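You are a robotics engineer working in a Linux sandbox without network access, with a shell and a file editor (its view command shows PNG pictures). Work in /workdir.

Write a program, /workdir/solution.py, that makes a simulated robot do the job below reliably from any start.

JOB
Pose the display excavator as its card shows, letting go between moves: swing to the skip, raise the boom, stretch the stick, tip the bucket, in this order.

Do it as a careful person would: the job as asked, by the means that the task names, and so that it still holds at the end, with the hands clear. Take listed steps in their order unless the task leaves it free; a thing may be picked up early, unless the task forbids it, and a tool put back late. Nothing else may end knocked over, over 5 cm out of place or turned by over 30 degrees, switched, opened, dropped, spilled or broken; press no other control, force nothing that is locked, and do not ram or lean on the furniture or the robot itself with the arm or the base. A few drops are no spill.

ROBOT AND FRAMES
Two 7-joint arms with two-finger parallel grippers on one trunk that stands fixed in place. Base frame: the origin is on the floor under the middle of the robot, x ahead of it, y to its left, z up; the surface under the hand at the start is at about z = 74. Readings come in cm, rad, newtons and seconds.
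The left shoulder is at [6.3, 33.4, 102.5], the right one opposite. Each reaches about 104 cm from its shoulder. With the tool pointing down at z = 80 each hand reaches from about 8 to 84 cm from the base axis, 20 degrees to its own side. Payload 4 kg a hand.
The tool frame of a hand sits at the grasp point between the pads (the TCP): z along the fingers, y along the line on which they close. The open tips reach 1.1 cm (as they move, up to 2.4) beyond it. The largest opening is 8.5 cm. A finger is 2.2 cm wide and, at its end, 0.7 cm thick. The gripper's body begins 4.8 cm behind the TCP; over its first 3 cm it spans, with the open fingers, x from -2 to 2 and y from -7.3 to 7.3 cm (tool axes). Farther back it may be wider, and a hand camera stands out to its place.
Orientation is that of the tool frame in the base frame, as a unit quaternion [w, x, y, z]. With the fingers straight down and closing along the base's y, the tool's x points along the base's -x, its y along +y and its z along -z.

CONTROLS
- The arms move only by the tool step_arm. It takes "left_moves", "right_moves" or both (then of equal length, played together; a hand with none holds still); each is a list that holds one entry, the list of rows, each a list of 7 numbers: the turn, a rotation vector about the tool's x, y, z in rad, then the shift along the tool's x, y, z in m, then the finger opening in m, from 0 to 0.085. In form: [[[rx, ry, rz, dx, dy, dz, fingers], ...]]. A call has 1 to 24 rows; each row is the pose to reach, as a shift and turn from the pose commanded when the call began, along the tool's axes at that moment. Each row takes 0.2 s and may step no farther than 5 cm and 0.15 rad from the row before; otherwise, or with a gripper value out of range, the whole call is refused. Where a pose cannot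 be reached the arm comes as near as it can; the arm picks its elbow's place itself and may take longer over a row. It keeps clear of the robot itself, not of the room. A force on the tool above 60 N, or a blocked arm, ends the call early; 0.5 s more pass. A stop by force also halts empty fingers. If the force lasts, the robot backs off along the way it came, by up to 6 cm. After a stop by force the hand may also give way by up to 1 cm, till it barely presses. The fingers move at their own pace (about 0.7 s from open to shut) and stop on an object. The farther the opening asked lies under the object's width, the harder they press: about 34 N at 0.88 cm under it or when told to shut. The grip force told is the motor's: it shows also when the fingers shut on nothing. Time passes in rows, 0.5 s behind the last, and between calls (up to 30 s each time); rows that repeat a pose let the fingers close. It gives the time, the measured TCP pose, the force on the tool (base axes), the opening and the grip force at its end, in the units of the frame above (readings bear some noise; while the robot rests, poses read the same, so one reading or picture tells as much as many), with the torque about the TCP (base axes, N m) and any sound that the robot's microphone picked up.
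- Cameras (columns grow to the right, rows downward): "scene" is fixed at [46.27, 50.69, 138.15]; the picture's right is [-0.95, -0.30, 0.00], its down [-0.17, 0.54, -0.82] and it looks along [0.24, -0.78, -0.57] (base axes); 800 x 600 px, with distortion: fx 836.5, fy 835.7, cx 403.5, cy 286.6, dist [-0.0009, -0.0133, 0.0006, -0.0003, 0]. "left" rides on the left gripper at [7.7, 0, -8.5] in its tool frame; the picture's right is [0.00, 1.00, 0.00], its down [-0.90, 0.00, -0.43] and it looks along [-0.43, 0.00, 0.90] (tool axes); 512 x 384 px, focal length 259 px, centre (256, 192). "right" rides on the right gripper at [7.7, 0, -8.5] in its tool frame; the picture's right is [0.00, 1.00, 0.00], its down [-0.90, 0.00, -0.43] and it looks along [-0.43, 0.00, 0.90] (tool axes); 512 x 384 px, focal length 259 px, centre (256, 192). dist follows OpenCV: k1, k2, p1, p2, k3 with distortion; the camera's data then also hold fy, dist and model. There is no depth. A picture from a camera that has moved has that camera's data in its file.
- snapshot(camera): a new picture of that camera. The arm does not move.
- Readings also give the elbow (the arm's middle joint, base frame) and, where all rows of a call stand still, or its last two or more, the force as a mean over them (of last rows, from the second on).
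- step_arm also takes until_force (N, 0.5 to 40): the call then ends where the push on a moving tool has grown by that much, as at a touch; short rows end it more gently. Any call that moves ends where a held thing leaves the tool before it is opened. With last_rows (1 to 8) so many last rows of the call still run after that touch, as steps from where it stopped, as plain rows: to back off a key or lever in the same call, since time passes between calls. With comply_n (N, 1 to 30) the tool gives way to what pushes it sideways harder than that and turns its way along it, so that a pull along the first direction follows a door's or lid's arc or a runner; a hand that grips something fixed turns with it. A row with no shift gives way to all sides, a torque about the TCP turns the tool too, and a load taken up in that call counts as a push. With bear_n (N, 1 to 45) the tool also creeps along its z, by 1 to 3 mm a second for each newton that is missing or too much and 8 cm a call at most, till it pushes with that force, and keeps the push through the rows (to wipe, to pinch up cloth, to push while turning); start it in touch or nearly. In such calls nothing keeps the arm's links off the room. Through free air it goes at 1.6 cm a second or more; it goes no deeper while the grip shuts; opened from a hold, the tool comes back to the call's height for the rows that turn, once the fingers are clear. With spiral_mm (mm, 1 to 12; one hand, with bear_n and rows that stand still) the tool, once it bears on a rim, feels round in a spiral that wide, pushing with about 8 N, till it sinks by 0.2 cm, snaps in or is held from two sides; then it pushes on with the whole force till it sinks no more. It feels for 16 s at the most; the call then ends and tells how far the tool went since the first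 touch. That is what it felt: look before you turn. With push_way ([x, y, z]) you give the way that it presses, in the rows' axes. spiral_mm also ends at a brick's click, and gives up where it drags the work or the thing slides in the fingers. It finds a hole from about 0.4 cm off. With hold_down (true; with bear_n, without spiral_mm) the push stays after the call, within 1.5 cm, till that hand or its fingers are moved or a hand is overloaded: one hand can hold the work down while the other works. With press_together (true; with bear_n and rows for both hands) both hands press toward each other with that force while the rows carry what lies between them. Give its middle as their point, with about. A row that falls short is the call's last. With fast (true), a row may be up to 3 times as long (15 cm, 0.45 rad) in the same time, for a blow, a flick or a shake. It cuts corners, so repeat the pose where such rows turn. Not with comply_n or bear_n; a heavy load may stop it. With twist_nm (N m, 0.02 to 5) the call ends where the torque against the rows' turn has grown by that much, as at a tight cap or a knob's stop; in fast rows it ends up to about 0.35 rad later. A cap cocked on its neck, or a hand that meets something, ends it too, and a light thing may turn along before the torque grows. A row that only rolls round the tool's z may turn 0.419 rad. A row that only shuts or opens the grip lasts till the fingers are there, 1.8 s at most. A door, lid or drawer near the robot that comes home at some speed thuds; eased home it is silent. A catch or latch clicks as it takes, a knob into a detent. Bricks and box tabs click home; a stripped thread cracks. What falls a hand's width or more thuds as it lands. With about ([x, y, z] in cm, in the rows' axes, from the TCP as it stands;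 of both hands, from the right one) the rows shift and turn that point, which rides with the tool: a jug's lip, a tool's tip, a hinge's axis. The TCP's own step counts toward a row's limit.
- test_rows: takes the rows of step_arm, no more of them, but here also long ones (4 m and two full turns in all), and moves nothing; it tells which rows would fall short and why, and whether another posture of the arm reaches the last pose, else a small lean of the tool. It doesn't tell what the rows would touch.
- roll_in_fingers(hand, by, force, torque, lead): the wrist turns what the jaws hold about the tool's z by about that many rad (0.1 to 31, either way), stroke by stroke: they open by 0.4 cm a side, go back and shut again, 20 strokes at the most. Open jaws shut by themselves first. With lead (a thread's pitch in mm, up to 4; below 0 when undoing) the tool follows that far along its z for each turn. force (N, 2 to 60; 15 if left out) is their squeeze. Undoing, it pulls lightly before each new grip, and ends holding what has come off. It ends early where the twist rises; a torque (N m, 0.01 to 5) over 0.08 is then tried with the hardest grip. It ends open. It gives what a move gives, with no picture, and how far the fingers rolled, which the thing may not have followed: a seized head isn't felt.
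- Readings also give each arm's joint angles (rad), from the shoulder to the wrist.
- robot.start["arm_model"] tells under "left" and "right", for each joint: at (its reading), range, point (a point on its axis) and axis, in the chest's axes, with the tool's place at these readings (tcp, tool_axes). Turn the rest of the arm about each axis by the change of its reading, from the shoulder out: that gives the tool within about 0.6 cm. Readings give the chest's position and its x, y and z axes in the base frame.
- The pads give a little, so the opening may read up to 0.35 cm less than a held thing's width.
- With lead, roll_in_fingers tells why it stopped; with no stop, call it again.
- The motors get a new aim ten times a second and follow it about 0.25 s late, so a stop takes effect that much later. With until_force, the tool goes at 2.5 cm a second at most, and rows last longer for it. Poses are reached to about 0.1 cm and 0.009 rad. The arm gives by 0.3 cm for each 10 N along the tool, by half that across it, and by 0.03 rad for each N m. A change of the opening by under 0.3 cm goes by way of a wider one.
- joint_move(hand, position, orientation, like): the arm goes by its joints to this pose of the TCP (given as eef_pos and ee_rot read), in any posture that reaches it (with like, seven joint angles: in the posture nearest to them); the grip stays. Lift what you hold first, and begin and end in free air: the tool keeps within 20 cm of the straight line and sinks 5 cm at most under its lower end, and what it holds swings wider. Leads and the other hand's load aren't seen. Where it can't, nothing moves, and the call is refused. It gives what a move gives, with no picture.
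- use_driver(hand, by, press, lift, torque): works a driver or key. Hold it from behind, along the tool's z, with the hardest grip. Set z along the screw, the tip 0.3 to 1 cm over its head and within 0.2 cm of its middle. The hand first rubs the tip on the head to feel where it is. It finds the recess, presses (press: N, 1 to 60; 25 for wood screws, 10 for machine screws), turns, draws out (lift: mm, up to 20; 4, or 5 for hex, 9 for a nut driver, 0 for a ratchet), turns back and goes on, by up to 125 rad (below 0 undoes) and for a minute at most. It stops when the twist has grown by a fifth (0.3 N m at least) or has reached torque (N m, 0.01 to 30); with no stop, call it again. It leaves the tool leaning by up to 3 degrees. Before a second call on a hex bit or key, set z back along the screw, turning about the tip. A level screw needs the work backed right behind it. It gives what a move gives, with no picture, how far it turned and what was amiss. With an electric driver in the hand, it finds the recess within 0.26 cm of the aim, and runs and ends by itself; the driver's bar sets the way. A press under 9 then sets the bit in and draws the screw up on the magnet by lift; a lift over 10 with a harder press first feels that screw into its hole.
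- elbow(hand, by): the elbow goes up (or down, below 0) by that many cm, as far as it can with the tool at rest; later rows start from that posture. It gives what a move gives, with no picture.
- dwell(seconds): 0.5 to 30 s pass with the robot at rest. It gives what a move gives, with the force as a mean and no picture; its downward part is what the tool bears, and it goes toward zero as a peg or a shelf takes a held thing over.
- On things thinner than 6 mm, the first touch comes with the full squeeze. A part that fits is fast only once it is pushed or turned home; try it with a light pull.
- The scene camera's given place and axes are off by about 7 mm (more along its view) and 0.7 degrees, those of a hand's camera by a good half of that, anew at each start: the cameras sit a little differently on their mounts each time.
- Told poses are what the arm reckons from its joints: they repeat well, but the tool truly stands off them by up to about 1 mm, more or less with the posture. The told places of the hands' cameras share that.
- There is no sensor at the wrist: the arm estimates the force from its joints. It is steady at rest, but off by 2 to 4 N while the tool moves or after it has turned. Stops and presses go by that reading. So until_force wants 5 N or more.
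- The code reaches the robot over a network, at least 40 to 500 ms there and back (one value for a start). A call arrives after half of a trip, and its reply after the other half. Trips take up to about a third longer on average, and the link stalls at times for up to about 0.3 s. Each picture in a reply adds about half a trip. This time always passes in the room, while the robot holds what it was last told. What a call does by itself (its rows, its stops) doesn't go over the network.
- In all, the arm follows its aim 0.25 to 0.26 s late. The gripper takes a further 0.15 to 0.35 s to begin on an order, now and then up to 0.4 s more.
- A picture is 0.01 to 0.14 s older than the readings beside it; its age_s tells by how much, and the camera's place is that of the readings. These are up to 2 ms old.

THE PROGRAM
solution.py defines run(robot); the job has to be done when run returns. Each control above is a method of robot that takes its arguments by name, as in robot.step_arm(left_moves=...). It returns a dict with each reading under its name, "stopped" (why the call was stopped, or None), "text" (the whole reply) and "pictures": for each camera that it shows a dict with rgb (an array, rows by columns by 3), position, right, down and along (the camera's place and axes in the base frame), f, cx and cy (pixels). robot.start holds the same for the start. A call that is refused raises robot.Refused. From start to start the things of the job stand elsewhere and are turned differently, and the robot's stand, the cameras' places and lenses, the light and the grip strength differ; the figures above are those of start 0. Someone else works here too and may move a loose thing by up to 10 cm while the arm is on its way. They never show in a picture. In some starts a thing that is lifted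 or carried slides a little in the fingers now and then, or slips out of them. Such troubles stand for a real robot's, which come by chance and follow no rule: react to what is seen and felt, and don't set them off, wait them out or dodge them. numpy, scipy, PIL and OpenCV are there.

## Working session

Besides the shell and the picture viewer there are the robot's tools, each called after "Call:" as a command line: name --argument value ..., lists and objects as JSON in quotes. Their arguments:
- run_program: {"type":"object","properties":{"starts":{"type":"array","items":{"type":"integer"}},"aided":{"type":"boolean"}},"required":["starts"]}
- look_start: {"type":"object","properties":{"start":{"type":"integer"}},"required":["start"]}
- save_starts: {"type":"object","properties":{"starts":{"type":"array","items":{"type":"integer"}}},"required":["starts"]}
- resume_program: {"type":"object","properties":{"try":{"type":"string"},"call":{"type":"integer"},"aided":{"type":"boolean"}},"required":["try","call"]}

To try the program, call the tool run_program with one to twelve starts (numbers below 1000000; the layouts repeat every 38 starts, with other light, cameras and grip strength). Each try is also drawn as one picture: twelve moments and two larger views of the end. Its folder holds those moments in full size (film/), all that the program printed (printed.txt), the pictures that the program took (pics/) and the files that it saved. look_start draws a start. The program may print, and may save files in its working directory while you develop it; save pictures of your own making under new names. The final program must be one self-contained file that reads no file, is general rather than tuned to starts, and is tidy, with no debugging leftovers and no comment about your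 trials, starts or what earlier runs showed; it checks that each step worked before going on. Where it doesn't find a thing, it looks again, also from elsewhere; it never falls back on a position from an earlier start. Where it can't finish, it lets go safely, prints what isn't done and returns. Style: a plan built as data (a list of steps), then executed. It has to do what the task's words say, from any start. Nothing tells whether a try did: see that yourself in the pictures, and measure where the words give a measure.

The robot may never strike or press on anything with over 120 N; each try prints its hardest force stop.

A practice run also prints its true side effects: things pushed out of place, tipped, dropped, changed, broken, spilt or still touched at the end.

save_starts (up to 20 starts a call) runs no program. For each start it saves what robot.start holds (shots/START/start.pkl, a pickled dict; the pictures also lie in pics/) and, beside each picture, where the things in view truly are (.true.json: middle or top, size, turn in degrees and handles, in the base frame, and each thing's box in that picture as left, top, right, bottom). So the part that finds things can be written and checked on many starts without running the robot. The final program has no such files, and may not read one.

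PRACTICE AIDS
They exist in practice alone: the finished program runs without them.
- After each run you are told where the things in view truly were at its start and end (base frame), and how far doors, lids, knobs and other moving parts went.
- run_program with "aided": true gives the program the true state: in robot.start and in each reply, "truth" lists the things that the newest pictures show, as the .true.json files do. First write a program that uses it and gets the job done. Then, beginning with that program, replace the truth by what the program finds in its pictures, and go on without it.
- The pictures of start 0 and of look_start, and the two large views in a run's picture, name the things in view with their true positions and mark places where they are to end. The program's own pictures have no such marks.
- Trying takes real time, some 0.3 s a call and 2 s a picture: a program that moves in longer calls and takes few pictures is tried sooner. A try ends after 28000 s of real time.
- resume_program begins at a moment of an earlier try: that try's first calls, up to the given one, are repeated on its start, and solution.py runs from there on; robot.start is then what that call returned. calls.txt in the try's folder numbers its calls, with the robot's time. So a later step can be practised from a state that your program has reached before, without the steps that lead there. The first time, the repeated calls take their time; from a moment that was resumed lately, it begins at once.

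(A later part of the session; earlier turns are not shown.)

Call:
run_program --starts '[0,1]' --aided true

```text
start 0: the program ran to its end; ended at 226 s after 87 calls; force stops 0; side effects: none; picture: runs/006_start0/film.png
truly, at the start (base frame, cm): model stick ram rod middle [57.6, -26.3, 92.0], turned to 41.4 degrees (shut -120.0, open 120.0); model stick middle [57.8, -26.0, 87.0], turned to -45.0 degrees (shut -45.0, open 40.0); model stick ram barrel middle [60.0, -21.4, 91.9], turned to -3.5 degrees (shut -120.0, open 120.0); model bucket ram barrel middle [57.2, -27.1, 85.2], turned to -2.7 degrees (shut -120.0, open 120.0); model bucket ram rod middle [58.2, -25.2, 82.6], turned to 67.3 degrees (shut -120.0, open 120.0); model boom middle [61.5, -18.4, 87.6], turned to -0.0 degrees (shut 0.0, open 26.0); model bucket middle [60.3, -20.8, 81.5], turned to 70.0 degrees (shut 0.0, open 70.0); model boom ram rod middle [62.9, -15.5, 84.7], turned to 0.0 degrees (shut -120.0, open 120.0); yellow hose end middle [51.4, 22.5, 74.6], turned -90.0 degrees; model boom ram barrel middle [63.1, -15.2, 83.9], turned to -0.0 degrees (shut -120.0, open 120.0); model cab middle [67.0, -7.9, 81.8], turned to -0.0 degrees (shut -15.0, open 75.0); blue hose end middle [51.4, 26.8, 74.6], turned -90.0 degrees; folded teal t-shirt middle [43.5, -66.5, 77.1], turned -89.0 degrees; folded teal t-shirt middle [44.4, -66.0, 75.0], turned -91.0 degrees; white hose end middle [51.4, 31.1, 74.6], turned -90.0 degrees; yellow hose middle [66.0, 22.7, 74.3]
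truly, at the end (base frame, cm): model stick ram rod middle [68.4, -17.2, 95.5], turned to -49.6 degrees (shut -120.0, open 120.0); model stick ram barrel middle [68.2, -16.6, 95.3], turned to -9.6 degrees (shut -120.0, open 120.0); model bucket ram barrel middle [72.3, -26.5, 97.2], turned to 0.0 degrees (shut -120.0, open 120.0); model stick middle [71.8, -25.3, 95.2], turned to 40.0 degrees (shut -45.0, open 40.0); model boom middle [67.7, -15.5, 90.2], turned to 26.0 degrees (shut 0.0, open 26.0); model bucket middle [74.9, -32.9, 94.1], turned to 0.0 degrees (shut 0.0, open 70.0); model boom ram rod middle [67.1, -13.9, 86.2], turned to -1.1 degrees (shut -120.0, open 120.0); model boom ram barrel middle [67.0, -13.9, 84.3], turned to 24.9 degrees (shut -120.0, open 120.0); model cab middle [64.8, -7.5, 81.8], turned to 48.5 degrees (shut -15.0, open 75.0); pose card middle [90.2, -4.4, 85.7], turned -89.0 degrees
truly, parts that move: model stick ram rod turns from -120 (shut) to 120 (open) degrees: 41.4 at the start, -49.6 to 41.4 on the way, -49.6 at the end; model stick turns from -45 (shut) to 40 (open) degrees: -45 at the start, -45 to 40 on the way, 40 at the end; model stick ram barrel turns from -120 (shut) to 120 (open) degrees: -3.5 at the start, -9.6 to 0.1 on the way, -9.6 at the end; model bucket ram barrel turns from -120 (shut) to 120 (open) degrees: -2.7 at the start, -2.8 to 1 on the way, 0 at the end; model bucket ram rod turns from -120 (shut) to 120 (open) degrees: 67.3 at the start, -0 to 67.3 on the way, 0 at the end; model boom turns from 0 (shut) to 26 (open) degrees: -0 at the start, -0 to 26 on the way, 26 at the end; model bucket turns from 0 (shut) to 70 (open) degrees: 70 at the start, -0 to 70 on the way, 0 at the end; model boom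 ram rod turns from -120 (shut) to 120 (open) degrees: 0 at the start, -1.1 to 0 on the way, -1.1 at the end
6 0.004] q [-0.559  1.271 -0.677  2.093 -2.555  1.285 -2.705] None [48.9, 26.0, -44.9, 69.8]
    held 138.3 F [-0.8  0.3  0.2] w 3.32 g 11.0 gap [0.035 0.003] q [-0.56   1.271 -0.675  2.093 -2.553  1.283 -2.707] None [48.9, 26.0, -44.9, 70.0]
    end 148.6 F [-1.9  0.8 -7. ] w 3.28 g 11.6 gap [0.347 0.011] q [-0.318  0.972 -0.18   2.066 -2.527  1.388 -1.709] None [48.5, 26.0, 39.6, 70.0]
    out 158.2 F [ 0.3  1.6 -0.5] w 8.53 g 0.2 gap [0.054 0.005] q [-0.468  0.967 -0.126  2.314 -2.354  1.593 -1.597] None [48.5, 26.0, 39.8, 70.0]
 option right 0.77 0.0 [ 0.97  1.06  2.05  1.97 -1.51  1.73 -1.66] [ 0.31 18.49] 2
  leg right 164.2 [0.074 0.002] [-0.04 -0.02 -0.06 -0.    0.01 -0.04  0.03] None
  leg right 166.6 [0.052 0.002] [-0.04 -0.05 -0.08 -0.    0.02 -0.06  0.04] None
  leg right 168.5 [0.016 0.002] [-0.01 -0.06 -0.06 -0.    0.03 -0.08  0.02] None
  leg right 170.6 [0.022 0.004] [ 0.03 -0.05 -0.04 -0.    0.03 -0.07 -0.01] None
JOINTS [48.5 26.  84.8  0. ]
STEP tip the bucket
 option right 1.05 0.0 [-0.68  1.08 -0.23  2.22 -2.2   1.49 -2.64] [0.3  5.32] 2
  leg right 177.7 [0.014 0.005] [ 0.    0.02  0.02  0.   -0.01  0.03 -0.  ] None
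  leg right 180.2 [0.046 0.004] [-0.04 -0.03 -0.07 -0.    0.03 -0.05  0.01] None
  leg right 182.5 [0.018 0.003] [-0.03 -0.01 -0.03 -0.    0.01 -0.03  0.01] None
  leg right 184.6 [0.015 0.005] [-0.02  0.   -0.03  0.    0.   -0.03  0.01] None
TEST {'stopped': None, 'text': 'every row is in reach', 'every row is in reach': ''}
    in 191.9 F [1.4 0.6 0.7] w 5.4 g 0.0 gap [0.027 0.006] q [-0.548  1.105 -0.335  1.991 -2.365  1.316 -2.714] None [48.5, 26.0, 39.8, 70.0]
    held 193.9 F [2.  0.6 0.4] w 3.8 g 14.5 gap [0.02  0.004] q [-0.546  1.105 -0.335  1.993 -2.368  1.318 -2.712] None [48.6, 26.0, 39.8, 69.9]
    end 202.8 F [-1.6  1.4 -4.3] w 3.84 g 15.1 gap [0.177 0.011] q [-0.311  1.007  0.012  2.004 -2.426  1.484 -1.691] None [48.5, 26.0, 40.0, -0.0]
    out 212.2 F [ 0.6  0.3 -0.3] w 8.53 g 0.0 gap [0.023 0.005] q [-0.45   0.997  0.094  2.225 -2.241  1.686 -1.576] None [48.5, 26.0, 40.0, 0.0]
 option right 0.7 0.0 [ 1.04  0.94  1.95  1.98 -1.44  1.55 -1.68] [ 0.49 19.63] 2
  leg right 217.7 [0.042 0.003] [-0.04 -0.02 -0.06 -0.    0.01 -0.04  0.02] None
  leg right 219.6 [0.029 0.002] [-0.04 -0.04 -0.07 -0.    0.02 -0.06  0.03] None
  leg right 221.8 [0.066 0.005] [-0.01 -0.05 -0.07  0.    0.02 -0.08  0.01] None
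  leg right 224.0 [0.072 0.003] [ 0.02 -0.05 -0.04  0.    0.02 -0.06 -0.01] None
JOINTS [48.5 26.  85.  70. ]

start 1: the program ran to its end; ended at 227 s after 79 calls; force stops 0; side effects: none; picture: runs/006_start1/film.png
truly, at the start (base frame, cm): yellow hose middle [34.2, 66.2, 74.3]; blue hose middle [31.4, 69.0, 74.3]; yellow hose end middle [44.6, 76.5, 74.6], turned -45.0 degrees; model cab middle [56.5, 45.3, 81.8], turned to -0.0 degrees (shut -15.0, open 75.0); blue hose end middle [41.6, 79.5, 74.6], turned -45.0 degrees; white hose middle [28.1, 72.3, 74.3]; yellow hose end middle [24.0, 55.8, 74.6], turned -45.0 degrees; white hose end middle [38.6, 82.5, 74.6], turned -45.0 degrees; green hose middle [25.3, 75.1, 74.3]; blue hose end middle [20.9, 58.8, 74.6], turned -45.0 degrees; pose card middle [70.2, 62.8, 85.7], turned -40.0 degrees; green hose end middle [35.5, 85.6, 74.6], turned -45.0 degrees; white hose end middle [17.9, 61.9, 74.6], turned -45.0 degrees; model boom ram rod middle [59.0, 37.0, 84.7], turned to 0.0 degrees (shut -120.0, open 120.0); model boom ram barrel middle [58.9, 37.4, 83.9], turned to -0.0 degrees (shut -120.0, open 120.0); model stick ram rod middle [62.9, 25.7, 92.0], turned to 41.4 degrees (shut -120.0, open 120.0)
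truly, at the end (base frame, cm): model stick ram barrel middle [63.6, 40.1, 95.3], turned to -9.6 degrees (shut -120.0, open 120.0); model bucket ram barrel middle [73.5, 36.2, 97.2], turned to 0.0 degrees (shut -120.0, open 120.0); model stick middle [72.3, 36.7, 95.2], turned to 40.0 degrees (shut -45.0, open 40.0); model bucket ram rod middle [74.3, 35.9, 97.0], turned to 0.0 degrees (shut -120.0, open 120.0); model boom middle [62.4, 40.5, 90.2], turned to 26.0 degrees (shut 0.0, open 26.0); model bucket middle [80.0, 33.7, 94.1], turned to 0.0 degrees (shut 0.0, open 70.0); model boom ram rod middle [60.8, 41.2, 86.2], turned to -1.1 degrees (shut -120.0, open 120.0); model boom ram barrel middle [60.8, 41.2, 84.3], turned to 24.9 degrees (shut -120.0, open 120.0); model cab middle [54.7, 44.0, 81.8], turned to 49.8 degrees (shut -15.0, open 75.0); pose card middle [70.2, 62.8, 85.7], turned -40.0 degrees
truly, parts that move: model cab turns from -15 (shut) to 75 (open) degrees: -0 at the start, -0.1 to 50.3 on the way, 49.8 at the end; model boom ram rod turns from -120 (shut) to 120 (open) degrees: 0 at the start, -1.1 to 0 on the way, -1.1 at the end; model boom ram barrel turns from -120 (shut) to 120 (open) degrees: -0 at the start, -0 to 24.9 on the way, 24.9 at the end; model stick ram rod turns from -120 (shut) to 120 (open) degrees: 41.4 at the start, -49.6 to 41.4 on the way, -49.6 at the end; model stick ram barrel turns from -120 (shut) to 120 (open) degrees: -3.5 at the start, -9.6 to 0 on the way, -9.6 at the end; model boom turns from 0 (shut) to 26 (open) degrees: -0 at the start, -0 to 26 on the way, 26 at the end; model bucket turns from 0 (shut) to 70 (open) degrees: 70 at the start, -0 to 70 on the way, 0 at the end; model stick turns from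 -45 (shut) to 40 (open) degrees: -45 at the start, -45 to 40 on the way, 40 at the end
923  1.553] None [49.5, 26.0, -44.9, 69.8]
 option left 0.49 0.0 [0.9  0.73 0.89 1.26 0.05 1.26 1.73] [ 0.79 21.33] 2
  leg left 130.0 [0.056 0.004] [-0.04 -0.02 -0.08 -0.    0.04 -0.01 -0.03] None
  leg left 131.8 [0.04  0.001] [-0.01 -0.01 -0.03  0.    0.02 -0.   -0.02] None
JOINTS [49.5 26.   0.1  0.2]
STEP stretch the stick
 option left 0.7 0.48 [0.92 1.13 0.86 1.18 0.42 1.21 1.47] [0.62 5.8 ] 1
  leg left 139.3 [0.068 0.004] [-0.01 -0.01 -0.04 -0.    0.04  0.01 -0.02] None
TEST {'stopped': None, 'text': 'every row is in reach', 'every row is in reach': ''}
    in 146.4 F [-0.9 -1.2 -0.8] w 4.48 g 0.1 gap [0.127 0.003] q [0.78  1.159 0.822 1.267 0.503 1.009 1.408] None [49.5, 26.0, -44.9, 69.8]
    held 148.3 F [ 0.4 -1.9  1.2] w 3.28 g 13.6 gap [0.041 0.007] q [0.785 1.161 0.827 1.271 0.504 1.002 1.398] None [49.6, 26.0, -45.0, 70.0]
    end 158.6 F [ 4.3 -1.6 -9.4] w 3.28 g 13.8 gap [0.244 0.009] q [1.098 1.569 1.464 1.674 0.093 0.211 0.059] None [49.7, 26.0, 40.0, 70.0]
    out 168.7 F [0.3 1.4 0.4] w 8.52 g 0.0 gap [0.05  0.005] q [1.328 1.546 1.461 1.782 0.096 0.333 0.052] None [49.7, 26.0, 40.0, 70.0]
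 option left 0.73 0.0 [ 1.02  0.84  1.21  1.28 -0.21  1.26  1.94] [ 0.78 21.33] 1
  leg left 175.2 [0.081 0.006] [-0.01 -0.03 -0.05  0.01  0.08 -0.01 -0.06] None
  leg left 178.7 [0.029 0.003] [-0.03 -0.03 -0.08 -0.    0.07 -0.01 -0.05] None
JOINTS [49.7 26.  85.   0. ]
STEP tip the bucket
 option left 0.73 0.4 [0.93 1.27 1.01 0.99 0.32 1.16 1.14] [0.52 6.15] 1
  leg left 188.1 [0.078 0.005] [-0.01 -0.01 -0.04 -0.    0.03  0.01 -0.01] None
TEST {'stopped': None, 'text': 'every row is in reach', 'every row is in reach': ''}
    in 194.8 F [-1.6 -1.1  0. ] w 5.4 g 0.1 gap [0.141 0.005] q [0.791 1.299 0.963 1.023 0.389 0.991 1.096] None [49.7, 26.0, 40.0, 70.0]
    held 196.9 F [-1.5 -0.4  0.6] w 3.8 g 17.3 gap [0.108 0.005] q [0.791 1.297 0.963 1.025 0.389 0.988 1.096] None [49.7, 26.0, 39.9, 69.9]
    end 205.8 F [-1.5  2.2 -2.9] w 3.84 g 17.8 gap [0.168 0.009] q [ 1.028  1.67   1.496  1.363  0.084  0.511 -0.169] None [49.8, 26.0, 40.0, -0.0]
    out 215.3 F [ 0.5 -0.1  2. ] w 8.52 g 0.1 gap [0.09 0.01] q [ 1.23   1.655  1.47   1.443  0.086  0.637 -0.183] None [49.8, 26.0, 40.0, 0.0]
 option left 0.68 0.0 [ 1.01  0.83  1.2   1.28 -0.2   1.26  1.93] [ 0.78 21.33] 1
  leg left 221.7 [0.025 0.004] [-0.01 -0.03 -0.05 -0.    0.07 -0.   -0.05] None
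  leg left 225.6 [0.031 0.005] [-0.02 -0.04 -0.08  0.    0.07 -0.02 -0.06] None
JOINTS [49.8 26.  85.  70. ]
```

View /workdir/runs/006_start0/film.png

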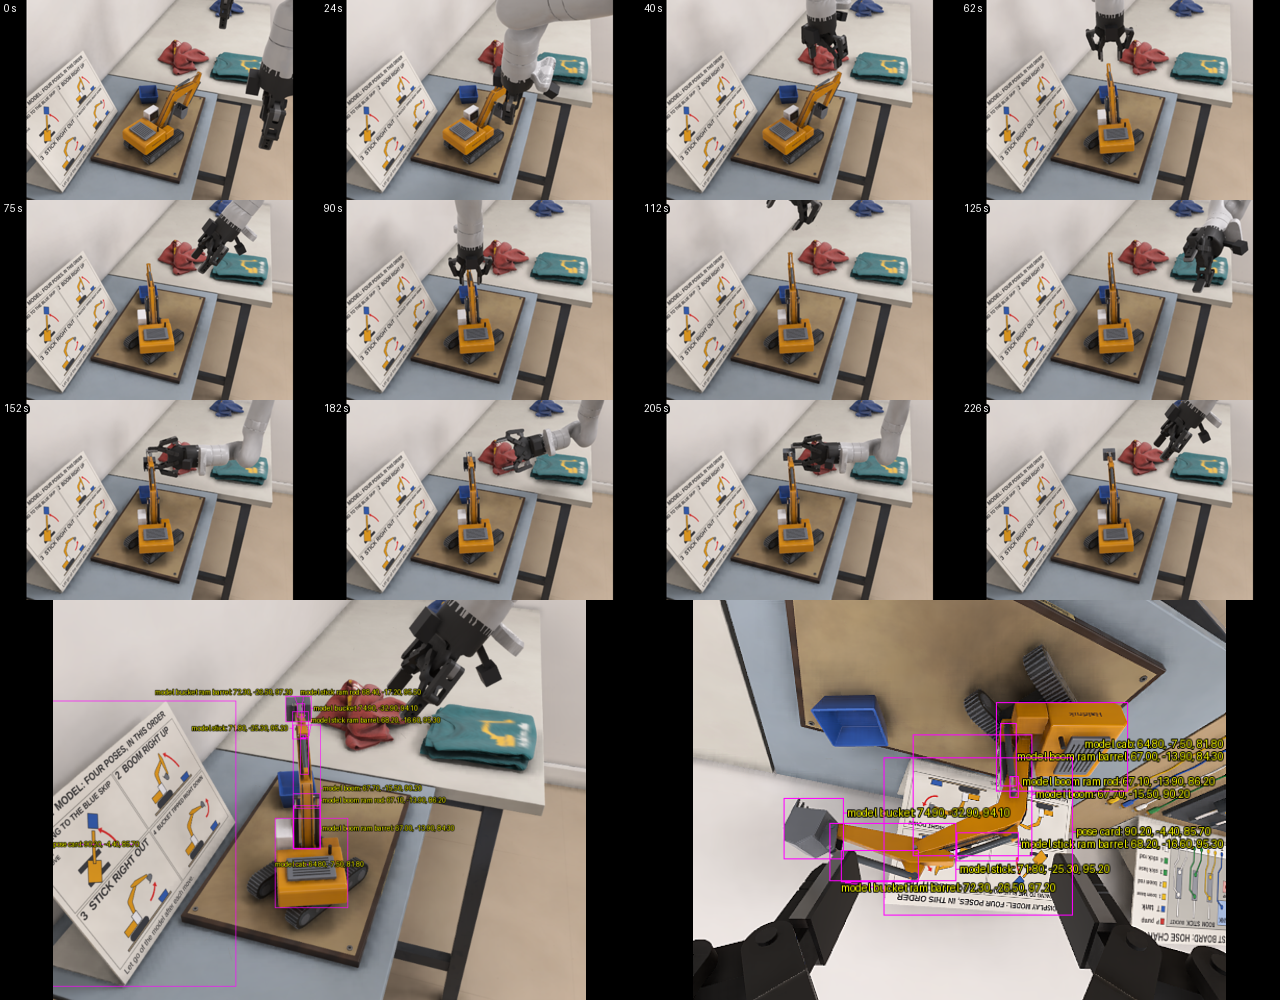

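```bash
cd /workdir && cut -c1-230 runs/006_start0/printed.txt | head -60; ls runs/006_start0 runs/006_start0/pics; head -c 1500 runs/006_start0/pics/*right.json | head -60
```

```text
  leg right 6.8 [0.068 0.004] [-0.03  0.   -0.03  0.   -0.   -0.   -0.  ] None
 option left 0.32 0.0 [ 0.47  0.57 -0.08  1.11 -0.42  1.12  1.7 ] [ 0.92 20.23] 1
  leg left 9.6 [0.057 0.003] [-0.01  0.   -0.01 -0.    0.01  0.   -0.01] None
 option left 0.41 0.0 [ 0.87  0.53 -0.1   1.47  0.43  0.73  2.4 ] [ 0.66 18.2 ] 1
  leg left 17.0 [0.09  0.002] [-0.01 -0.   -0.02  0.    0.02  0.   -0.02] None
 option left 0.55 0.0 [ 0.12  0.91 -0.35  1.   -0.56  1.22  2.75] [ 0.31 12.29] 1
  leg left 24.2 [0.114 0.005] [-0. -0. -0.  0. -0. -0.  0.] None
  leg left 27.1 [0.057 0.003] [-0.02  0.01 -0.05 -0.    0.04 -0.01 -0.02] None
STEP swing to the skip
  leg left 33.4 [0.059 0.001] [ 0.01 -0.    0.01 -0.   -0.    0.    0.  ] None
  leg left 35.9 [0.066 0.   ] [ 0.09 -0.01  0.1   0.01 -0.   -0.    0.  ] None
 option right 2.3 0.0 [ 0.35  0.71  0.15  0.98  0.04  1.56 -2.25] [0.43 4.02] 1
  leg right 37.9 [0.042 0.002] [ 0.  0.  0. -0. -0.  0.  0.] None
  leg right 40.0 [0.028 0.003] [ 0.01  0.    0.02 -0.   -0.02  0.    0.01] None
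TEST {'stopped': None, 'text': 'every row is in reach', 'every row is in reach': ''}
    in 47.0 F [-0.2 -0.4  0.6] w 4.52 g 0.1 gap [0.054 0.004] q [ 0.349  0.75   0.182  1.236  0.012  1.274 -2.236] None [-0.0, -0.0, -45.0, 70.0]
    held 49.1 F [-0.1 -0.5  0.2] w 1.8 g 13.7 gap [0.035 0.002] q [ 0.349  0.75   0.183  1.236  0.012  1.274 -2.238] None [-0.2, -0.0, -45.0, 70.0]
    end 55.5 F [ 0.2 -1.  -0.4] w 1.8 g 14.0 gap [0.098 0.008] q [ 0.234  0.948  0.017  0.824  0.166  1.342 -1.408] None [49.8, 0.0, -44.9, 69.9]
    out 64.3 F [-0.1 -0.7  1.1] w 8.48 g 0.1 gap [0.085 0.007] q [ 0.257  0.913  0.026  0.581  0.148  1.62  -1.382] None [49.8, -0.0, -44.9, 69.9]
 option right 0.78 0.0 [ 0.1   0.24  0.11  2.02 -0.68  0.41 -2.16] [ 0.51 17.  ] 1
  leg right 69.7 [0.041 0.005] [-0.  0.  0. -0. -0.  0. -0.] None
  leg right 71.9 [0.043 0.003] [-0.01 -0.   -0.01  0.    0.01 -0.01 -0.01] None
  leg right 74.0 [0.105 0.004] [ 0.   -0.    0.01 -0.   -0.01  0.01  0.  ] None
JOINTS [49.8  0.   0.1  0.1]
STEP raise the boom
 option right 1.13 0.0 [ 0.28  0.9   0.11  0.6   0.08  1.61 -1.37] [0.41 4.13] 1
  leg right 79.2 [0.046 0.005] [ 0.    0.    0.01 -0.   -0.    0.    0.01] None
  leg right 81.2 [0.032 0.004] [-0.   -0.    0.    0.   -0.01 -0.    0.  ] None
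  leg right 83.2 [0.075 0.004] [ 0.01  0.01  0.05 -0.01 -0.04  0.01  0.01] None
TEST {'stopped': None, 'text': 'every row is in reach', 'every row is in reach': ''}
    in 90.2 F [-0.6 -1.1  0.3] w 4.48 g 0.1 gap [0.082 0.007] q [ 0.267  0.941  0.115  0.84   0.082  1.332 -1.379] None [49.8, -0.0, -44.9, 69.9]
    held 92.3 F [-0.4 -0.5  0.3] w 1.8 g 13.9 gap [0.063 0.004] q [ 0.267  0.941  0.113  0.84   0.082  1.33  -1.374] None [49.2, -0.0, -44.9, 69.9]
    end 95.9 F [ 7.4 -4.4 -8.3] w 1.8 g 14.0 gap [0.508 0.006] q [ 0.665  0.937  0.358  0.929  0.394  1.344 -1.7  ] None [48.9, 26.0, -44.9, 69.8]
    out 105.3 F [ 0.  -0.5  0.7] w 8.48 g 0.1 gap [0.062 0.006] q [ 0.737  0.923  0.363  0.686  0.382  1.618 -1.649] None [48.9, 26.0, -44.9, 69.8]
 option right 0.76 0.0 [ 0.35  0.17  0.39  1.94 -0.6   0.55 -2.27] [ 0.59 21.33] 2
  leg right 112.1 [0.077 0.003] [-0.   -0.    0.    0.01 -0.01 -0.    0.  ] None
  leg right 114.2 [0.041 0.003] [ 0.  0.  0. -0. -0.  0.  0.] None
  leg right 116.0 [0.068 0.005] [ 0.03 -0.    0.04  0.01 -0.01 -0.    0.02] None
JOINTS [48.9 26.   0.1  0.2]
STEP stretch the stick
 option right 2.87 0.0 [-0.68  1.28 -0.56  2.35 -2.39  1.48 -2.63] [0.18 3.99] 2
  leg right 122.8 [0.042 0.002] [ 0.01 -0.    0.01  0.   -0.   -0.    0.  ] None
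  leg right 124.9 [0.1   0.004] [ 0.01  0.    0.01 -0.   -0.    0.01 -0.  ] None
  leg right 127.1 [0.058 0.002] [-0.  0. -0. -0. -0. -0.  0.] None
  leg right 129.4 [0.022 0.005] [-0.02  0.01 -0.02 -0.    0.01 -0.02  0.01] None
TEST {'stopped': None, 'text': 'every row is in reach', 'every row is in reach': ''}
    in 136.4 F [ 0.1 -0.4  0. ] w 4.48 g 0.1 gap [0.036 0.004] q [-0.559  1.271 -0.677  2.093 -2.555  1.285 -2.705] None [48.9, 26.0, -44.9, 69.8]
    held 138.3 F [-0.8  0.3  0.2] w 3.32 g 11.0 gap [0.035 0.003] q [-0.56   1.271 -0.675  2.093 -2.553  1.283 -2.707] None [48.9, 26.0, -44.9, 70.0]
    end 148.6 F [-1.9  0.8 -7. ] w 3.28 g 11.6 gap [0.347 0.011] q [-0.318  0.972 -0.18   2.066 -2.527  1.388 -1.709] None [48.5, 26.0, 39.6, 70.0]
    out 158.2 F [ 0.3  1.6 -0.5] w 8.53 g 0.2 gap [0.054 0.005] q [-0.468  0.967 -0.126  2.314 -2.354  1.593 -1.597] None [48.5, 26.0, 39.8, 70.0]
 option right 0.77 0.0 [ 0.97  1.06  2.05  1.97 -1.51  1.73 -1.66] [ 0.31 18.49] 2
  leg right 164.2 [0.074 0.002] [-0.04 -0.02 -0.06 -0.    0.01 -0.04  0.03] None
  leg right 166.6 [0.052 0.002] [-0.04 -0.05 -0.08 -0.    0.02 -0.06  0.04] None
  leg right 168.5 [0.016 0.002] [-0.01 -0.06 -0.06 -0.    0.03 -0.08  0.02] None
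  leg right 170.6 [0.022 0.004] [ 0.03 -0.05 -0.04 -0.    0.03 -0.07 -0.01] None
JOINTS [48.5 26.  84.8  0. ]
STEP tip the bucket
 option right 1.05 0.0 [-0.68  1.08 -0.23  2.22 -2.2   1.49 -2.64] [0.3  5.32] 2
  leg right 177.7 [0.014 0.005] [ 0.    0.02  0.02  0.   -0.01  0.03 -0.  ] None
  leg right 180.2 [0.046 0.004] [-0.04 -0.03 -0.07 -0.    0.03 -0.05  0.01] None
runs/006_start0:
calls.txt
film
film.png
pics
printed.txt
solution.py

runs/006_start0/pics:
000_left.json
000_left.png
000_right.json
000_right.png
000_scene.json
000_scene.png
005_left.json
005_left.png
009_left.json
009_left.png
014_left.json
014_left.png
039_right.json
039_right.png
040_scene.json
040_scene.png
061_right.json
061_right.png
062_scene.json
062_scene.png
086_right.json
086_right.png
087_scene.json
087_scene.png
110_right.json
110_right.png
111_scene.json
111_scene.png
==> runs/006_start0/pics/000_right.json <==
{"position": [43.99, -41.2, 114.39], "right": [0.0001, 1.0, -0.0017], "down": [0.9011, 0.0006, 0.4334], "along": [0.4334, -0.0015, -0.9011], "f": 258.9, "cx": 256.0, "cy": 192.0, "age_s": 0.027}
==> runs/006_start0/pics/039_right.json <==
{"position": [46.23, -29.79, 100.74], "right": [-0.4055, 0.9141, 0.0045], "down": [0.4605, 0.2, 0.8649], "along": [0.7897, 0.3528, -0.502], "f": 258.9, "cx": 256.0, "cy": 192.0, "age_s": 0.023}
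==> runs/006_start0/pics/061_right.json <==
{"position": [46.15, -29.7, 104.99], "right": [-0.4037, 0.9148, -0.0021], "down": [0.4559, 0.2031, 0.8666], "along": [0.7932, 0.349, -0.4991], "f": 258.9, "cx": 256.0, "cy": 192.0, "age_s": 0.018}
==> runs/006_start0/pics/086_right.json <==
{"position": [45.85, -29.35, 104.97], "right": [-0.3845, 0.9231, 0.0022], "down": [0.463, 0.1909, 0.8656], "along": [0.7986, 0.3338, -0.5008], "f": 258.9, "cx": 256.0, "cy": 192.0, "age_s": 0.02}
==> runs/006_start0/pics/110_right.json <==
{"position": [45.72, -29.22, 104.96], "right": [-0.3815, 0.9244, 0.0043], "down": [0.4614, 0.1863, 0.8675], "along": [0.801, 0.3329, -0.4975], "f": 258.9, "cx": 256.0, "cy": 192.0, "age_s": 0.038}
```

```bash
cd /workdir && cat > dev/z_quiet.py <<'EOF'


import builtins as _b
def print(*a):
    with open("log.txt", "a") as f:
        _b.print(*a, file=f)
EOF
cat src/[a-e]_*.py dev/z_quiet.py > solution.py
```

```text
(no output)
```

Call:
run_program --starts '[3,9,19,24,25,26]' --aided true

```text
start 3: the program crashed; ended at 124 s after 46 calls; force stops 0; side effects: none; picture: runs/007_start3/film.png
truly, at the start (base frame, cm): model bucket ram barrel middle [47.2, -32.2, 85.2], turned to -2.7 degrees (shut -120.0, open 120.0); model stick middle [47.8, -31.1, 87.0], turned to -45.0 degrees (shut -45.0, open 40.0); folded teal t-shirt middle [33.5, -71.5, 77.1], turned -89.0 degrees; red t-shirt middle [61.0, -74.0, 76.6], its own corners (two of the hem, then the upper outer ends) [[55.5, -76.3, 74.6], [58.1, -71.6, 74.2], [61.9, -77.3, 74.1], [60.8, -59.4, 74.7]], the middle of its top edge [65.0, -70.2, 74.2], 20% lying open; model stick ram barrel middle [50.0, -26.5, 91.9], turned to -3.5 degrees (shut -120.0,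 open 120.0); folded teal t-shirt middle [34.3, -71.0, 75.0], turned -91.0 degrees; model bucket ram rod middle [48.2, -30.2, 82.6], turned to 67.3 degrees (shut -120.0, open 120.0); yellow hose end middle [41.4, 17.5, 74.6], turned -90.0 degrees; model cab middle [57.0, -12.9, 81.8], turned to -0.0 degrees (shut -15.0, open 75.0); model boom middle [51.5, -23.5, 87.6], turned to -0.0 degrees (shut 0.0, open 26.0); model boom ram rod middle [52.9, -20.5, 84.7], turned to 0.0 degrees (shut -120.0, open 120.0); model boom ram barrel middle [53.1, -20.2, 83.9], turned to -0.0 degrees (shut -120.0, open 120.0); blue hose end middle [41.4, 21.8, 74.6], turned -90.0 degrees; model bucket middle [50.3, -25.8, 81.5], turned to 70.0 degrees (shut 0.0, open 70.0); white hose end middle [41.4, 26.1, 74.6], turned -90.0 degrees; yellow hose middle [56.0, 17.7, 74.3]
truly, at the end (base frame, cm): model stick ram rod middle [60.3, -25.9, 98.0], turned to 41.4 degrees (shut -120.0, open 120.0); model stick ram barrel middle [58.3, -21.5, 95.6], turned to -3.5 degrees (shut -120.0, open 120.0); model stick middle [61.1, -27.7, 93.4], turned to -44.9 degrees (shut -45.0, open 40.0); model bucket ram barrel middle [61.8, -29.4, 92.3], turned to -2.7 degrees (shut -120.0, open 120.0); model boom middle [57.9, -20.5, 90.2], turned to 26.0 degrees (shut 0.0, open 26.0); model bucket ram rod middle [61.5, -28.6, 89.1], turned to 67.1 degrees (shut -120.0, open 120.0); model bucket middle [59.9, -25.1, 85.9], turned to 69.8 degrees (shut 0.0, open 70.0); model boom ram rod middle [57.1, -18.9, 86.2], turned to -1.1 degrees (shut -120.0, open 120.0); model boom ram barrel middle [57.1, -18.9, 84.3], turned to 24.9 degrees (shut -120.0, open 120.0); model cab middle [54.7, -12.6, 81.8], turned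 to 50.1 degrees (shut -15.0, open 75.0)
truly, parts that move: model bucket ram barrel turns from -120 (shut) to 120 (open) degrees: -2.7 at the start, -2.7 to -2.7 on the way, -2.7 at the end; model stick turns from -45 (shut) to 40 (open) degrees: -45 at the start, -45 to -44.9 on the way, -44.9 at the end; model stick ram barrel turns from -120 (shut) to 120 (open) degrees: -3.5 at the start, -3.5 to -3.5 on the way, -3.5 at the end; model bucket ram rod turns from -120 (shut) to 120 (open) degrees: 67.3 at the start, 67.1 to 67.3 on the way, 67.1 at the end; model cab turns from -15 (shut) to 75 (open) degrees: -0 at the start, -0.3 to 50.4 on the way, 50.1 at the end; model boom turns from 0 (shut) to 26 (open) degrees: -0 at the start, -0 to 26 on the way, 26 at the end; model boom ram rod turns from -120 (shut) to 120 (open) degrees: 0 at the start, -1.1 to 0 on the way, -1.1 at the end; model boom ram barrel turns from -120 (shut) to 120 (open) degrees: -0 at the start, -0 to 24.9 on the way, 24.9 at the end
Traceback (most recent call last):
  File "solution.py", line 747, in run
    job.move(step)
    ~~~~~~~~^^^^^^
  File "solution.py", line 726, in move
    raise Unfinished(f"no hand can reach the part to {step.name}")
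<run_path>.Unfinished: no hand can reach the part to stretch the stick

start 9: the program ran to its end; ended at 236 s after 78 calls; force stops 0; side effects: none; picture: runs/007_start9/film.png
truly, at the start (base frame, cm): model cab middle [60.1, 48.9, 81.8], turned to -0.0 degrees (shut -15.0, open 75.0); model stick ram barrel middle [64.7, 34.3, 91.9], turned to -3.5 degrees (shut -120.0, open 120.0); model boom ram rod middle [62.5, 40.6, 84.7], turned to 0.0 degrees (shut -120.0, open 120.0); model boom middle [63.6, 37.5, 87.6], turned to -0.0 degrees (shut 0.0, open 26.0); model boom ram barrel middle [62.4, 40.9, 83.9], turned to -0.0 degrees (shut -120.0, open 120.0); yellow hose end middle [27.5, 59.3, 74.6], turned -45.0 degrees; yellow hose middle [37.7, 69.8, 74.3]; blue hose end middle [24.5, 62.3, 74.6], turned -45.0 degrees; blue hose middle [34.9, 72.6, 74.3]; model stick ram rod middle [66.4, 29.2, 92.0], turned to 41.4 degrees (shut -120.0, open 120.0); white hose end middle [21.4, 65.4, 74.6], turned -45.0 degrees; model bucket middle [64.4, 35.0, 81.5], turned to 70.0 degrees (shut 0.0, open 70.0); white hose middle [31.6, 75.9, 74.3]; model stick middle [66.3, 29.5, 87.0], turned to -45.0 degrees (shut -45.0, open 40.0); yellow hose end middle [48.2, 80.0, 74.6], turned -45.0 degrees; green hose end middle [18.4, 68.4, 74.6], turned -45.0 degrees
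truly, at the end (base frame, cm): model stick ram barrel middle [67.1, 43.7, 95.3], turned to -9.6 degrees (shut -120.0, open 120.0); model boom middle [66.0, 44.1, 90.2], turned to 26.0 degrees (shut 0.0, open 26.0); model stick middle [75.9, 40.3, 95.2], turned to 40.0 degrees (shut -45.0, open 40.0); model boom ram rod middle [64.4, 44.7, 86.2], turned to -1.1 degrees (shut -120.0, open 120.0); model bucket ram barrel middle [77.1, 39.8, 97.2], turned to 0.0 degrees (shut -120.0, open 120.0); model bucket ram rod middle [77.8, 39.5, 97.0], turned to 0.0 degrees (shut -120.0, open 120.0); model boom ram barrel middle [64.4, 44.7, 84.3], turned to 24.9 degrees (shut -120.0, open 120.0); model bucket middle [83.6, 37.3, 94.1], turned to 0.0 degrees (shut 0.0, open 70.0); model cab middle [58.2, 47.5, 81.8], turned to 50.0 degrees (shut -15.0, open 75.0); pose card middle [78.4, 64.6, 85.7], turned -43.0 degrees
truly, parts that move: model cab turns from -15 (shut) to 75 (open) degrees: -0 at the start, -0 to 50.7 on the way, 50 at the end; model stick ram barrel turns from -120 (shut) to 120 (open) degrees: -3.5 at the start, -9.6 to 0.1 on the way, -9.6 at the end; model boom ram rod turns from -120 (shut) to 120 (open) degrees: 0 at the start, -1.1 to 0 on the way, -1.1 at the end; model boom turns from 0 (shut) to 26 (open) degrees: -0 at the start, -0 to 26 on the way, 26 at the end; model boom ram barrel turns from -120 (shut) to 120 (open) degrees: -0 at the start, -0 to 24.9 on the way, 24.9 at the end; model stick ram rod turns from -120 (shut) to 120 (open) degrees: 41.4 at the start, -49.6 to 41.5 on the way, -49.6 at the end; model bucket turns from 0 (shut) to 70 (open) degrees: 70 at the start, -0 to 70 on the way, 0 at the end; model stick turns from -45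 (shut) to 40 (open) degrees: -45 at the start, -45 to 40 on the way, 40 at the end

start 19: the program ran to its end; ended at 215 s after 76 calls; force stops 0; side effects: none; picture: runs/007_start19/film.png
truly, at the start (base frame, cm): model cab middle [62.0, 2.1, 81.8], turned to -0.0 degrees (shut -15.0, open 75.0); model stick ram rod middle [52.6, -16.3, 92.0], turned to 41.4 degrees (shut -120.0, open 120.0); model boom ram rod middle [57.9, -5.5, 84.7], turned to 0.0 degrees (shut -120.0, open 120.0); model boom ram barrel middle [58.1, -5.2, 83.9], turned to -0.0 degrees (shut -120.0, open 120.0); model boom middle [56.5, -8.4, 87.6], turned to -0.0 degrees (shut 0.0, open 26.0); model stick ram barrel middle [55.0, -11.4, 91.9], turned to -3.5 degrees (shut -120.0, open 120.0); model stick middle [52.8, -16.0, 87.0], turned to -45.0 degrees (shut -45.0, open 40.0); model bucket ram barrel middle [52.2, -17.1, 85.2], turned to -2.7 degrees (shut -120.0, open 120.0); yellow hose end middle [46.4, 32.5, 74.6], turned -90.0 degrees; model bucket middle [55.3, -10.8, 81.5], turned to 70.0 degrees (shut 0.0, open 70.0); model bucket ram rod middle [53.2, -15.2, 82.6], turned to 67.3 degrees (shut -120.0, open 120.0); yellow hose middle [61.0, 32.7, 74.3]; blue hose end middle [46.4, 36.8, 74.6], turned -90.0 degrees; blue hose middle [61.0, 36.6, 74.3]; white hose end middle [46.4, 41.1, 74.6], turned -90.0 degrees; white hose middle [61.0, 41.3, 74.3]
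truly, at the end (base frame, cm): model stick ram barrel middle [63.4, -6.6, 95.3], turned to -9.6 degrees (shut -120.0, open 120.0); model bucket ram barrel middle [67.7, -16.3, 97.2], turned to 0.0 degrees (shut -120.0, open 120.0); model stick middle [67.2, -15.1, 95.2], turned to 40.0 degrees (shut -45.0, open 40.0); model bucket ram rod middle [68.0, -17.0, 97.0], turned to 0.0 degrees (shut -120.0, open 120.0); model boom middle [62.9, -5.4, 90.2], turned to 26.0 degrees (shut 0.0, open 26.0); model bucket middle [70.5, -22.6, 94.1], turned to 0.0 degrees (shut 0.0, open 70.0); model boom ram rod middle [62.2, -3.9, 86.2], turned to -1.1 degrees (shut -120.0, open 120.0); model boom ram barrel middle [62.1, -3.9, 84.3], turned to 24.9 degrees (shut -120.0, open 120.0); model cab middle [59.7, 2.5, 81.8], turned to 50.1 degrees (shut -15.0, open 75.0); folded teal t-shirt middle [38.5, -56.5, 77.1], turned -89.0 degrees; folded teal t-shirt middle [39.4, -56.0, 75.0], turned -91.0 degrees
truly, parts that move: model cab turns from -15 (shut) to 75 (open) degrees: -0 at the start, -0 to 50.7 on the way, 50.1 at the end; model stick ram rod turns from -120 (shut) to 120 (open) degrees: 41.4 at the start, -49.6 to 41.4 on the way, -49.6 at the end; model boom ram rod turns from -120 (shut) to 120 (open) degrees: 0 at the start, -1.1 to 0 on the way, -1.1 at the end; model boom ram barrel turns from -120 (shut) to 120 (open) degrees: -0 at the start, -0 to 24.9 on the way, 24.9 at the end; model boom turns from 0 (shut) to 26 (open) degrees: -0 at the start, -0 to 26 on the way, 26 at the end; model stick ram barrel turns from -120 (shut) to 120 (open) degrees: -3.5 at the start, -9.6 to -0.1 on the way, -9.6 at the end; model stick turns from -45 (shut) to 40 (open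) degrees: -45 at the start, -45 to 40 on the way, 40 at the end; model bucket ram barrel turns from -120 (shut) to 120 (open) degrees: -2.7 at the start, -2.8 to 1 on the way, 0 at the end

start 24: the program ran to its end; ended at 237 s after 90 calls; force stops 0; side effects: none; picture: runs/007_start24/film.png
truly, at the start (base frame, cm): model stick ram rod middle [57.6, -21.3, 92.0], turned to 41.4 degrees (shut -120.0, open 120.0); model stick middle [57.8, -21.0, 87.0], turned to -45.0 degrees (shut -45.0, open 40.0); model bucket ram barrel middle [57.2, -22.1, 85.2], turned to -2.7 degrees (shut -120.0, open 120.0); model cab middle [67.0, -2.9, 81.8], turned to -0.0 degrees (shut -15.0, open 75.0); model stick ram barrel middle [60.0, -16.4, 91.9], turned to -3.5 degrees (shut -120.0, open 120.0); model boom ram rod middle [62.9, -10.5, 84.7], turned to 0.0 degrees (shut -120.0, open 120.0); model boom ram barrel middle [63.1, -10.2, 83.9], turned to -0.0 degrees (shut -120.0, open 120.0); model boom middle [61.5, -13.4, 87.6], turned to -0.0 degrees (shut 0.0, open 26.0); yellow hose end middle [51.4, 27.5, 74.6], turned -90.0 degrees; model bucket middle [60.3, -15.8, 81.5], turned to 70.0 degrees (shut 0.0, open 70.0); folded teal t-shirt middle [43.5, -61.5, 77.1], turned -89.0 degrees; yellow hose middle [66.0, 27.7, 74.3]; blue hose end middle [51.4, 31.8, 74.6], turned -90.0 degrees; folded teal t-shirt middle [44.4, -61.0, 75.0], turned -91.0 degrees; blue hose middle [66.0, 31.6, 74.3]; white hose end middle [51.4, 36.1, 74.6], turned -90.0 degrees
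truly, at the end (base frame, cm): model stick ram rod middle [68.6, -12.2, 95.5], turned to -49.6 degrees (shut -120.0, open 120.0); model stick ram barrel middle [68.3, -11.6, 95.3], turned to -9.6 degrees (shut -120.0, open 120.0); model bucket ram barrel middle [72.6, -21.3, 97.2], turned to 0.0 degrees (shut -120.0, open 120.0); model stick middle [72.1, -20.1, 95.2], turned to 40.0 degrees (shut -45.0, open 40.0); model boom middle [67.8, -10.5, 90.2], turned to 26.0 degrees (shut 0.0, open 26.0); model bucket middle [75.4, -27.7, 94.1], turned to 0.0 degrees (shut 0.0, open 70.0); model boom ram rod middle [67.1, -8.9, 86.2], turned to -1.1 degrees (shut -120.0, open 120.0); model boom ram barrel middle [67.1, -8.9, 84.3], turned to 24.9 degrees (shut -120.0, open 120.0); model cab middle [64.8, -2.5, 81.8], turned to 49.6 degrees (shut -15.0, open 75.0)
truly, parts that move: model stick ram rod turns from -120 (shut) to 120 (open) degrees: 41.4 at the start, -49.6 to 41.4 on the way, -49.6 at the end; model stick turns from -45 (shut) to 40 (open) degrees: -45 at the start, -45 to 40 on the way, 40 at the end; model bucket ram barrel turns from -120 (shut) to 120 (open) degrees: -2.7 at the start, -2.8 to 1 on the way, 0 at the end; model cab turns from -15 (shut) to 75 (open) degrees: -0 at the start, -0.3 to 50.3 on the way, 49.6 at the end; model stick ram barrel turns from -120 (shut) to 120 (open) degrees: -3.5 at the start, -9.6 to 0.1 on the way, -9.6 at the end; model boom ram rod turns from -120 (shut) to 120 (open) degrees: 0 at the start, -1.1 to 0 on the way, -1.1 at the end; model boom ram barrel turns from -120 (shut) to 120 (open) degrees: -0 at the start, -0 to 24.9 on the way, 24.9 at the end; model boom turns from 0 (shut) to 26 (open) degrees: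 -0 at the start, -0 to 26 on the way, 26 at the end

start 25: the program ran to its end; ended at 217 s after 73 calls; force stops 0; side effects: none; picture: runs/007_start25/film.png
truly, at the start (base frame, cm): model stick ram rod middle [47.6, -16.3, 92.0], turned to 41.4 degrees (shut -120.0, open 120.0); model stick middle [47.8, -16.0, 87.0], turned to -45.0 degrees (shut -45.0, open 40.0); model stick ram barrel middle [50.0, -11.4, 91.9], turned to -3.5 degrees (shut -120.0, open 120.0); model bucket ram barrel middle [47.2, -17.1, 85.2], turned to -2.7 degrees (shut -120.0, open 120.0); model bucket ram rod middle [48.2, -15.2, 82.6], turned to 67.3 degrees (shut -120.0, open 120.0); model cab middle [57.0, 2.1, 81.8], turned to -0.0 degrees (shut -15.0, open 75.0); model boom middle [51.5, -8.4, 87.6], turned to -0.0 degrees (shut 0.0, open 26.0); model boom ram rod middle [52.9, -5.5, 84.7], turned to 0.0 degrees (shut -120.0, open 120.0); model boom ram barrel middle [53.1, -5.2, 83.9], turned to -0.0 degrees (shut -120.0, open 120.0); model bucket middle [50.3, -10.8, 81.5], turned to 70.0 degrees (shut 0.0, open 70.0); yellow hose end middle [41.4, 32.5, 74.6], turned -90.0 degrees; blue hose end middle [41.4, 36.8, 74.6], turned -90.0 degrees; yellow hose middle [56.0, 32.7, 74.3]; blue hose middle [56.0, 36.6, 74.3]; white hose end middle [41.4, 41.1, 74.6], turned -90.0 degrees; folded teal t-shirt middle [33.5, -56.5, 77.1], turned -89.0 degrees
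truly, at the end (base frame, cm): model stick ram barrel middle [58.4, -6.6, 95.3], turned to -9.6 degrees (shut -120.0, open 120.0); model bucket ram barrel middle [62.9, -16.2, 97.2], turned to 0.0 degrees (shut -120.0, open 120.0); model stick middle [62.3, -15.0, 95.2], turned to 39.9 degrees (shut -45.0, open 40.0); model bucket ram rod middle [63.2, -17.0, 96.9], turned to 0.0 degrees (shut -120.0, open 120.0); model boom middle [57.9, -5.4, 90.2], turned to 26.0 degrees (shut 0.0, open 26.0); model bucket middle [65.8, -22.5, 94.0], turned to 0.0 degrees (shut 0.0, open 70.0); model boom ram rod middle [57.2, -3.9, 86.2], turned to -1.1 degrees (shut -120.0, open 120.0); model boom ram barrel middle [57.2, -3.8, 84.3], turned to 24.8 degrees (shut -120.0, open 120.0); model cab middle [54.7, 2.5, 81.8], turned to 50.7 degrees (shut -15.0, open 75.0); folded teal t-shirt middle [33.5, -56.5, 77.1], turned -89.0 degrees; folded teal t-shirt middle [34.4, -56.0, 75.0], turned -91.0 degrees; pose card middle [79.2, -2.7, 85.7], turned -90.0 degrees
truly, parts that move: model stick ram rod turns from -120 (shut) to 120 (open) degrees: 41.4 at the start, -49.6 to 41.5 on the way, -49.4 at the end; model stick turns from -45 (shut) to 40 (open) degrees: -45 at the start, -45 to 40 on the way, 39.9 at the end; model stick ram barrel turns from -120 (shut) to 120 (open) degrees: -3.5 at the start, -9.6 to 0.1 on the way, -9.6 at the end; model bucket ram barrel turns from -120 (shut) to 120 (open) degrees: -2.7 at the start, -2.7 to 1 on the way, 0 at the end; model bucket ram rod turns from -120 (shut) to 120 (open) degrees: 67.3 at the start, -0 to 67.3 on the way, 0 at the end; model cab turns from -15 (shut) to 75 (open) degrees: -0 at the start, -0.1 to 51.1 on the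 way, 50.7 at the end; model boom turns from 0 (shut) to 26 (open) degrees: -0 at the start, -0 to 26 on the way, 26 at the end; model boom ram rod turns from -120 (shut) to 120 (open) degrees: 0 at the start, -1.1 to 0 on the way, -1.1 at the end

start 26: the program ran to its end; ended at 226 s after 77 calls; force stops 0; side effects: none; picture: runs/007_start26/film.png
truly, at the start (base frame, cm): model cab middle [56.5, 52.4, 81.8], turned to -0.0 degrees (shut -15.0, open 75.0); model boom ram rod middle [59.0, 44.1, 84.7], turned to 0.0 degrees (shut -120.0, open 120.0); model boom ram barrel middle [58.9, 44.4, 83.9], turned to -0.0 degrees (shut -120.0, open 120.0); model boom middle [60.1, 41.0, 87.6], turned to -0.0 degrees (shut 0.0, open 26.0); model stick ram barrel middle [61.1, 37.9, 91.9], turned to -3.5 degrees (shut -120.0, open 120.0); yellow hose end middle [24.0, 62.8, 74.6], turned -45.0 degrees; model bucket middle [60.9, 38.5, 81.5], turned to 70.0 degrees (shut 0.0, open 70.0); model stick ram rod middle [62.9, 32.7, 92.0], turned to 41.4 degrees (shut -120.0, open 120.0); yellow hose middle [34.2, 73.3, 74.3]; blue hose end middle [20.9, 65.9, 74.6], turned -45.0 degrees; model stick middle [62.8, 33.0, 87.0], turned to -45.0 degrees (shut -45.0, open 40.0); blue hose middle [31.4, 76.1, 74.3]; model bucket ram rod middle [62.5, 33.9, 82.6], turned to 67.3 degrees (shut -120.0, open 120.0); model bucket ram barrel middle [63.2, 31.9, 85.2], turned to -2.7 degrees (shut -120.0, open 120.0); white hose end middle [17.9, 68.9, 74.6], turned -45.0 degrees; white hose middle [28.1, 79.4, 74.3]
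truly, at the end (base frame, cm): model stick ram barrel middle [63.6, 47.2, 95.3], turned to -9.6 degrees (shut -120.0, open 120.0); model boom middle [62.5, 47.7, 90.2], turned to 26.0 degrees (shut 0.0, open 26.0); model stick middle [72.3, 43.9, 95.2], turned to 40.0 degrees (shut -45.0, open 40.0); model boom ram rod middle [60.8, 48.3, 86.2], turned to -1.1 degrees (shut -120.0, open 120.0); model bucket ram barrel middle [73.5, 43.4, 97.2], turned to 0.0 degrees (shut -120.0, open 120.0); model bucket ram rod middle [74.3, 43.1, 97.0], turned to 0.0 degrees (shut -120.0, open 120.0); model boom ram barrel middle [60.8, 48.3, 84.3], turned to 24.9 degrees (shut -120.0, open 120.0); model bucket middle [80.0, 40.9, 94.1], turned to 0.0 degrees (shut 0.0, open 70.0); model cab middle [54.6, 51.0, 81.8], turned to 50.1 degrees (shut -15.0, open 75.0); folded teal t-shirt middle [81.3, -5.7, 77.1], turned -44.0 degrees; pose card middle [74.0, 67.5, 85.7], turned -43.0 degrees
truly, parts that move: model cab turns from -15 (shut) to 75 (open) degrees: -0 at the start, -0 to 50.5 on the way, 50.1 at the end; model boom ram rod turns from -120 (shut) to 120 (open) degrees: 0 at the start, -1.1 to 0 on the way, -1.1 at the end; model boom ram barrel turns from -120 (shut) to 120 (open) degrees: -0 at the start, -0 to 24.9 on the way, 24.9 at the end; model boom turns from 0 (shut) to 26 (open) degrees: -0 at the start, -0 to 26 on the way, 26 at the end; model stick ram barrel turns from -120 (shut) to 120 (open) degrees: -3.5 at the start, -9.6 to 0.1 on the way, -9.6 at the end; model bucket turns from 0 (shut) to 70 (open) degrees: 70 at the start, -0 to 70 on the way, 0 at the end; model stick ram rod turns from -120 (shut) to 120 (open) degrees: 41.4 at the start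, -49.6 to 41.4 on the way, -49.6 at the end; model stick turns from -45 (shut) to 40 (open) degrees: -45 at the start, -45 to 40 on the way, 40 at the end
```

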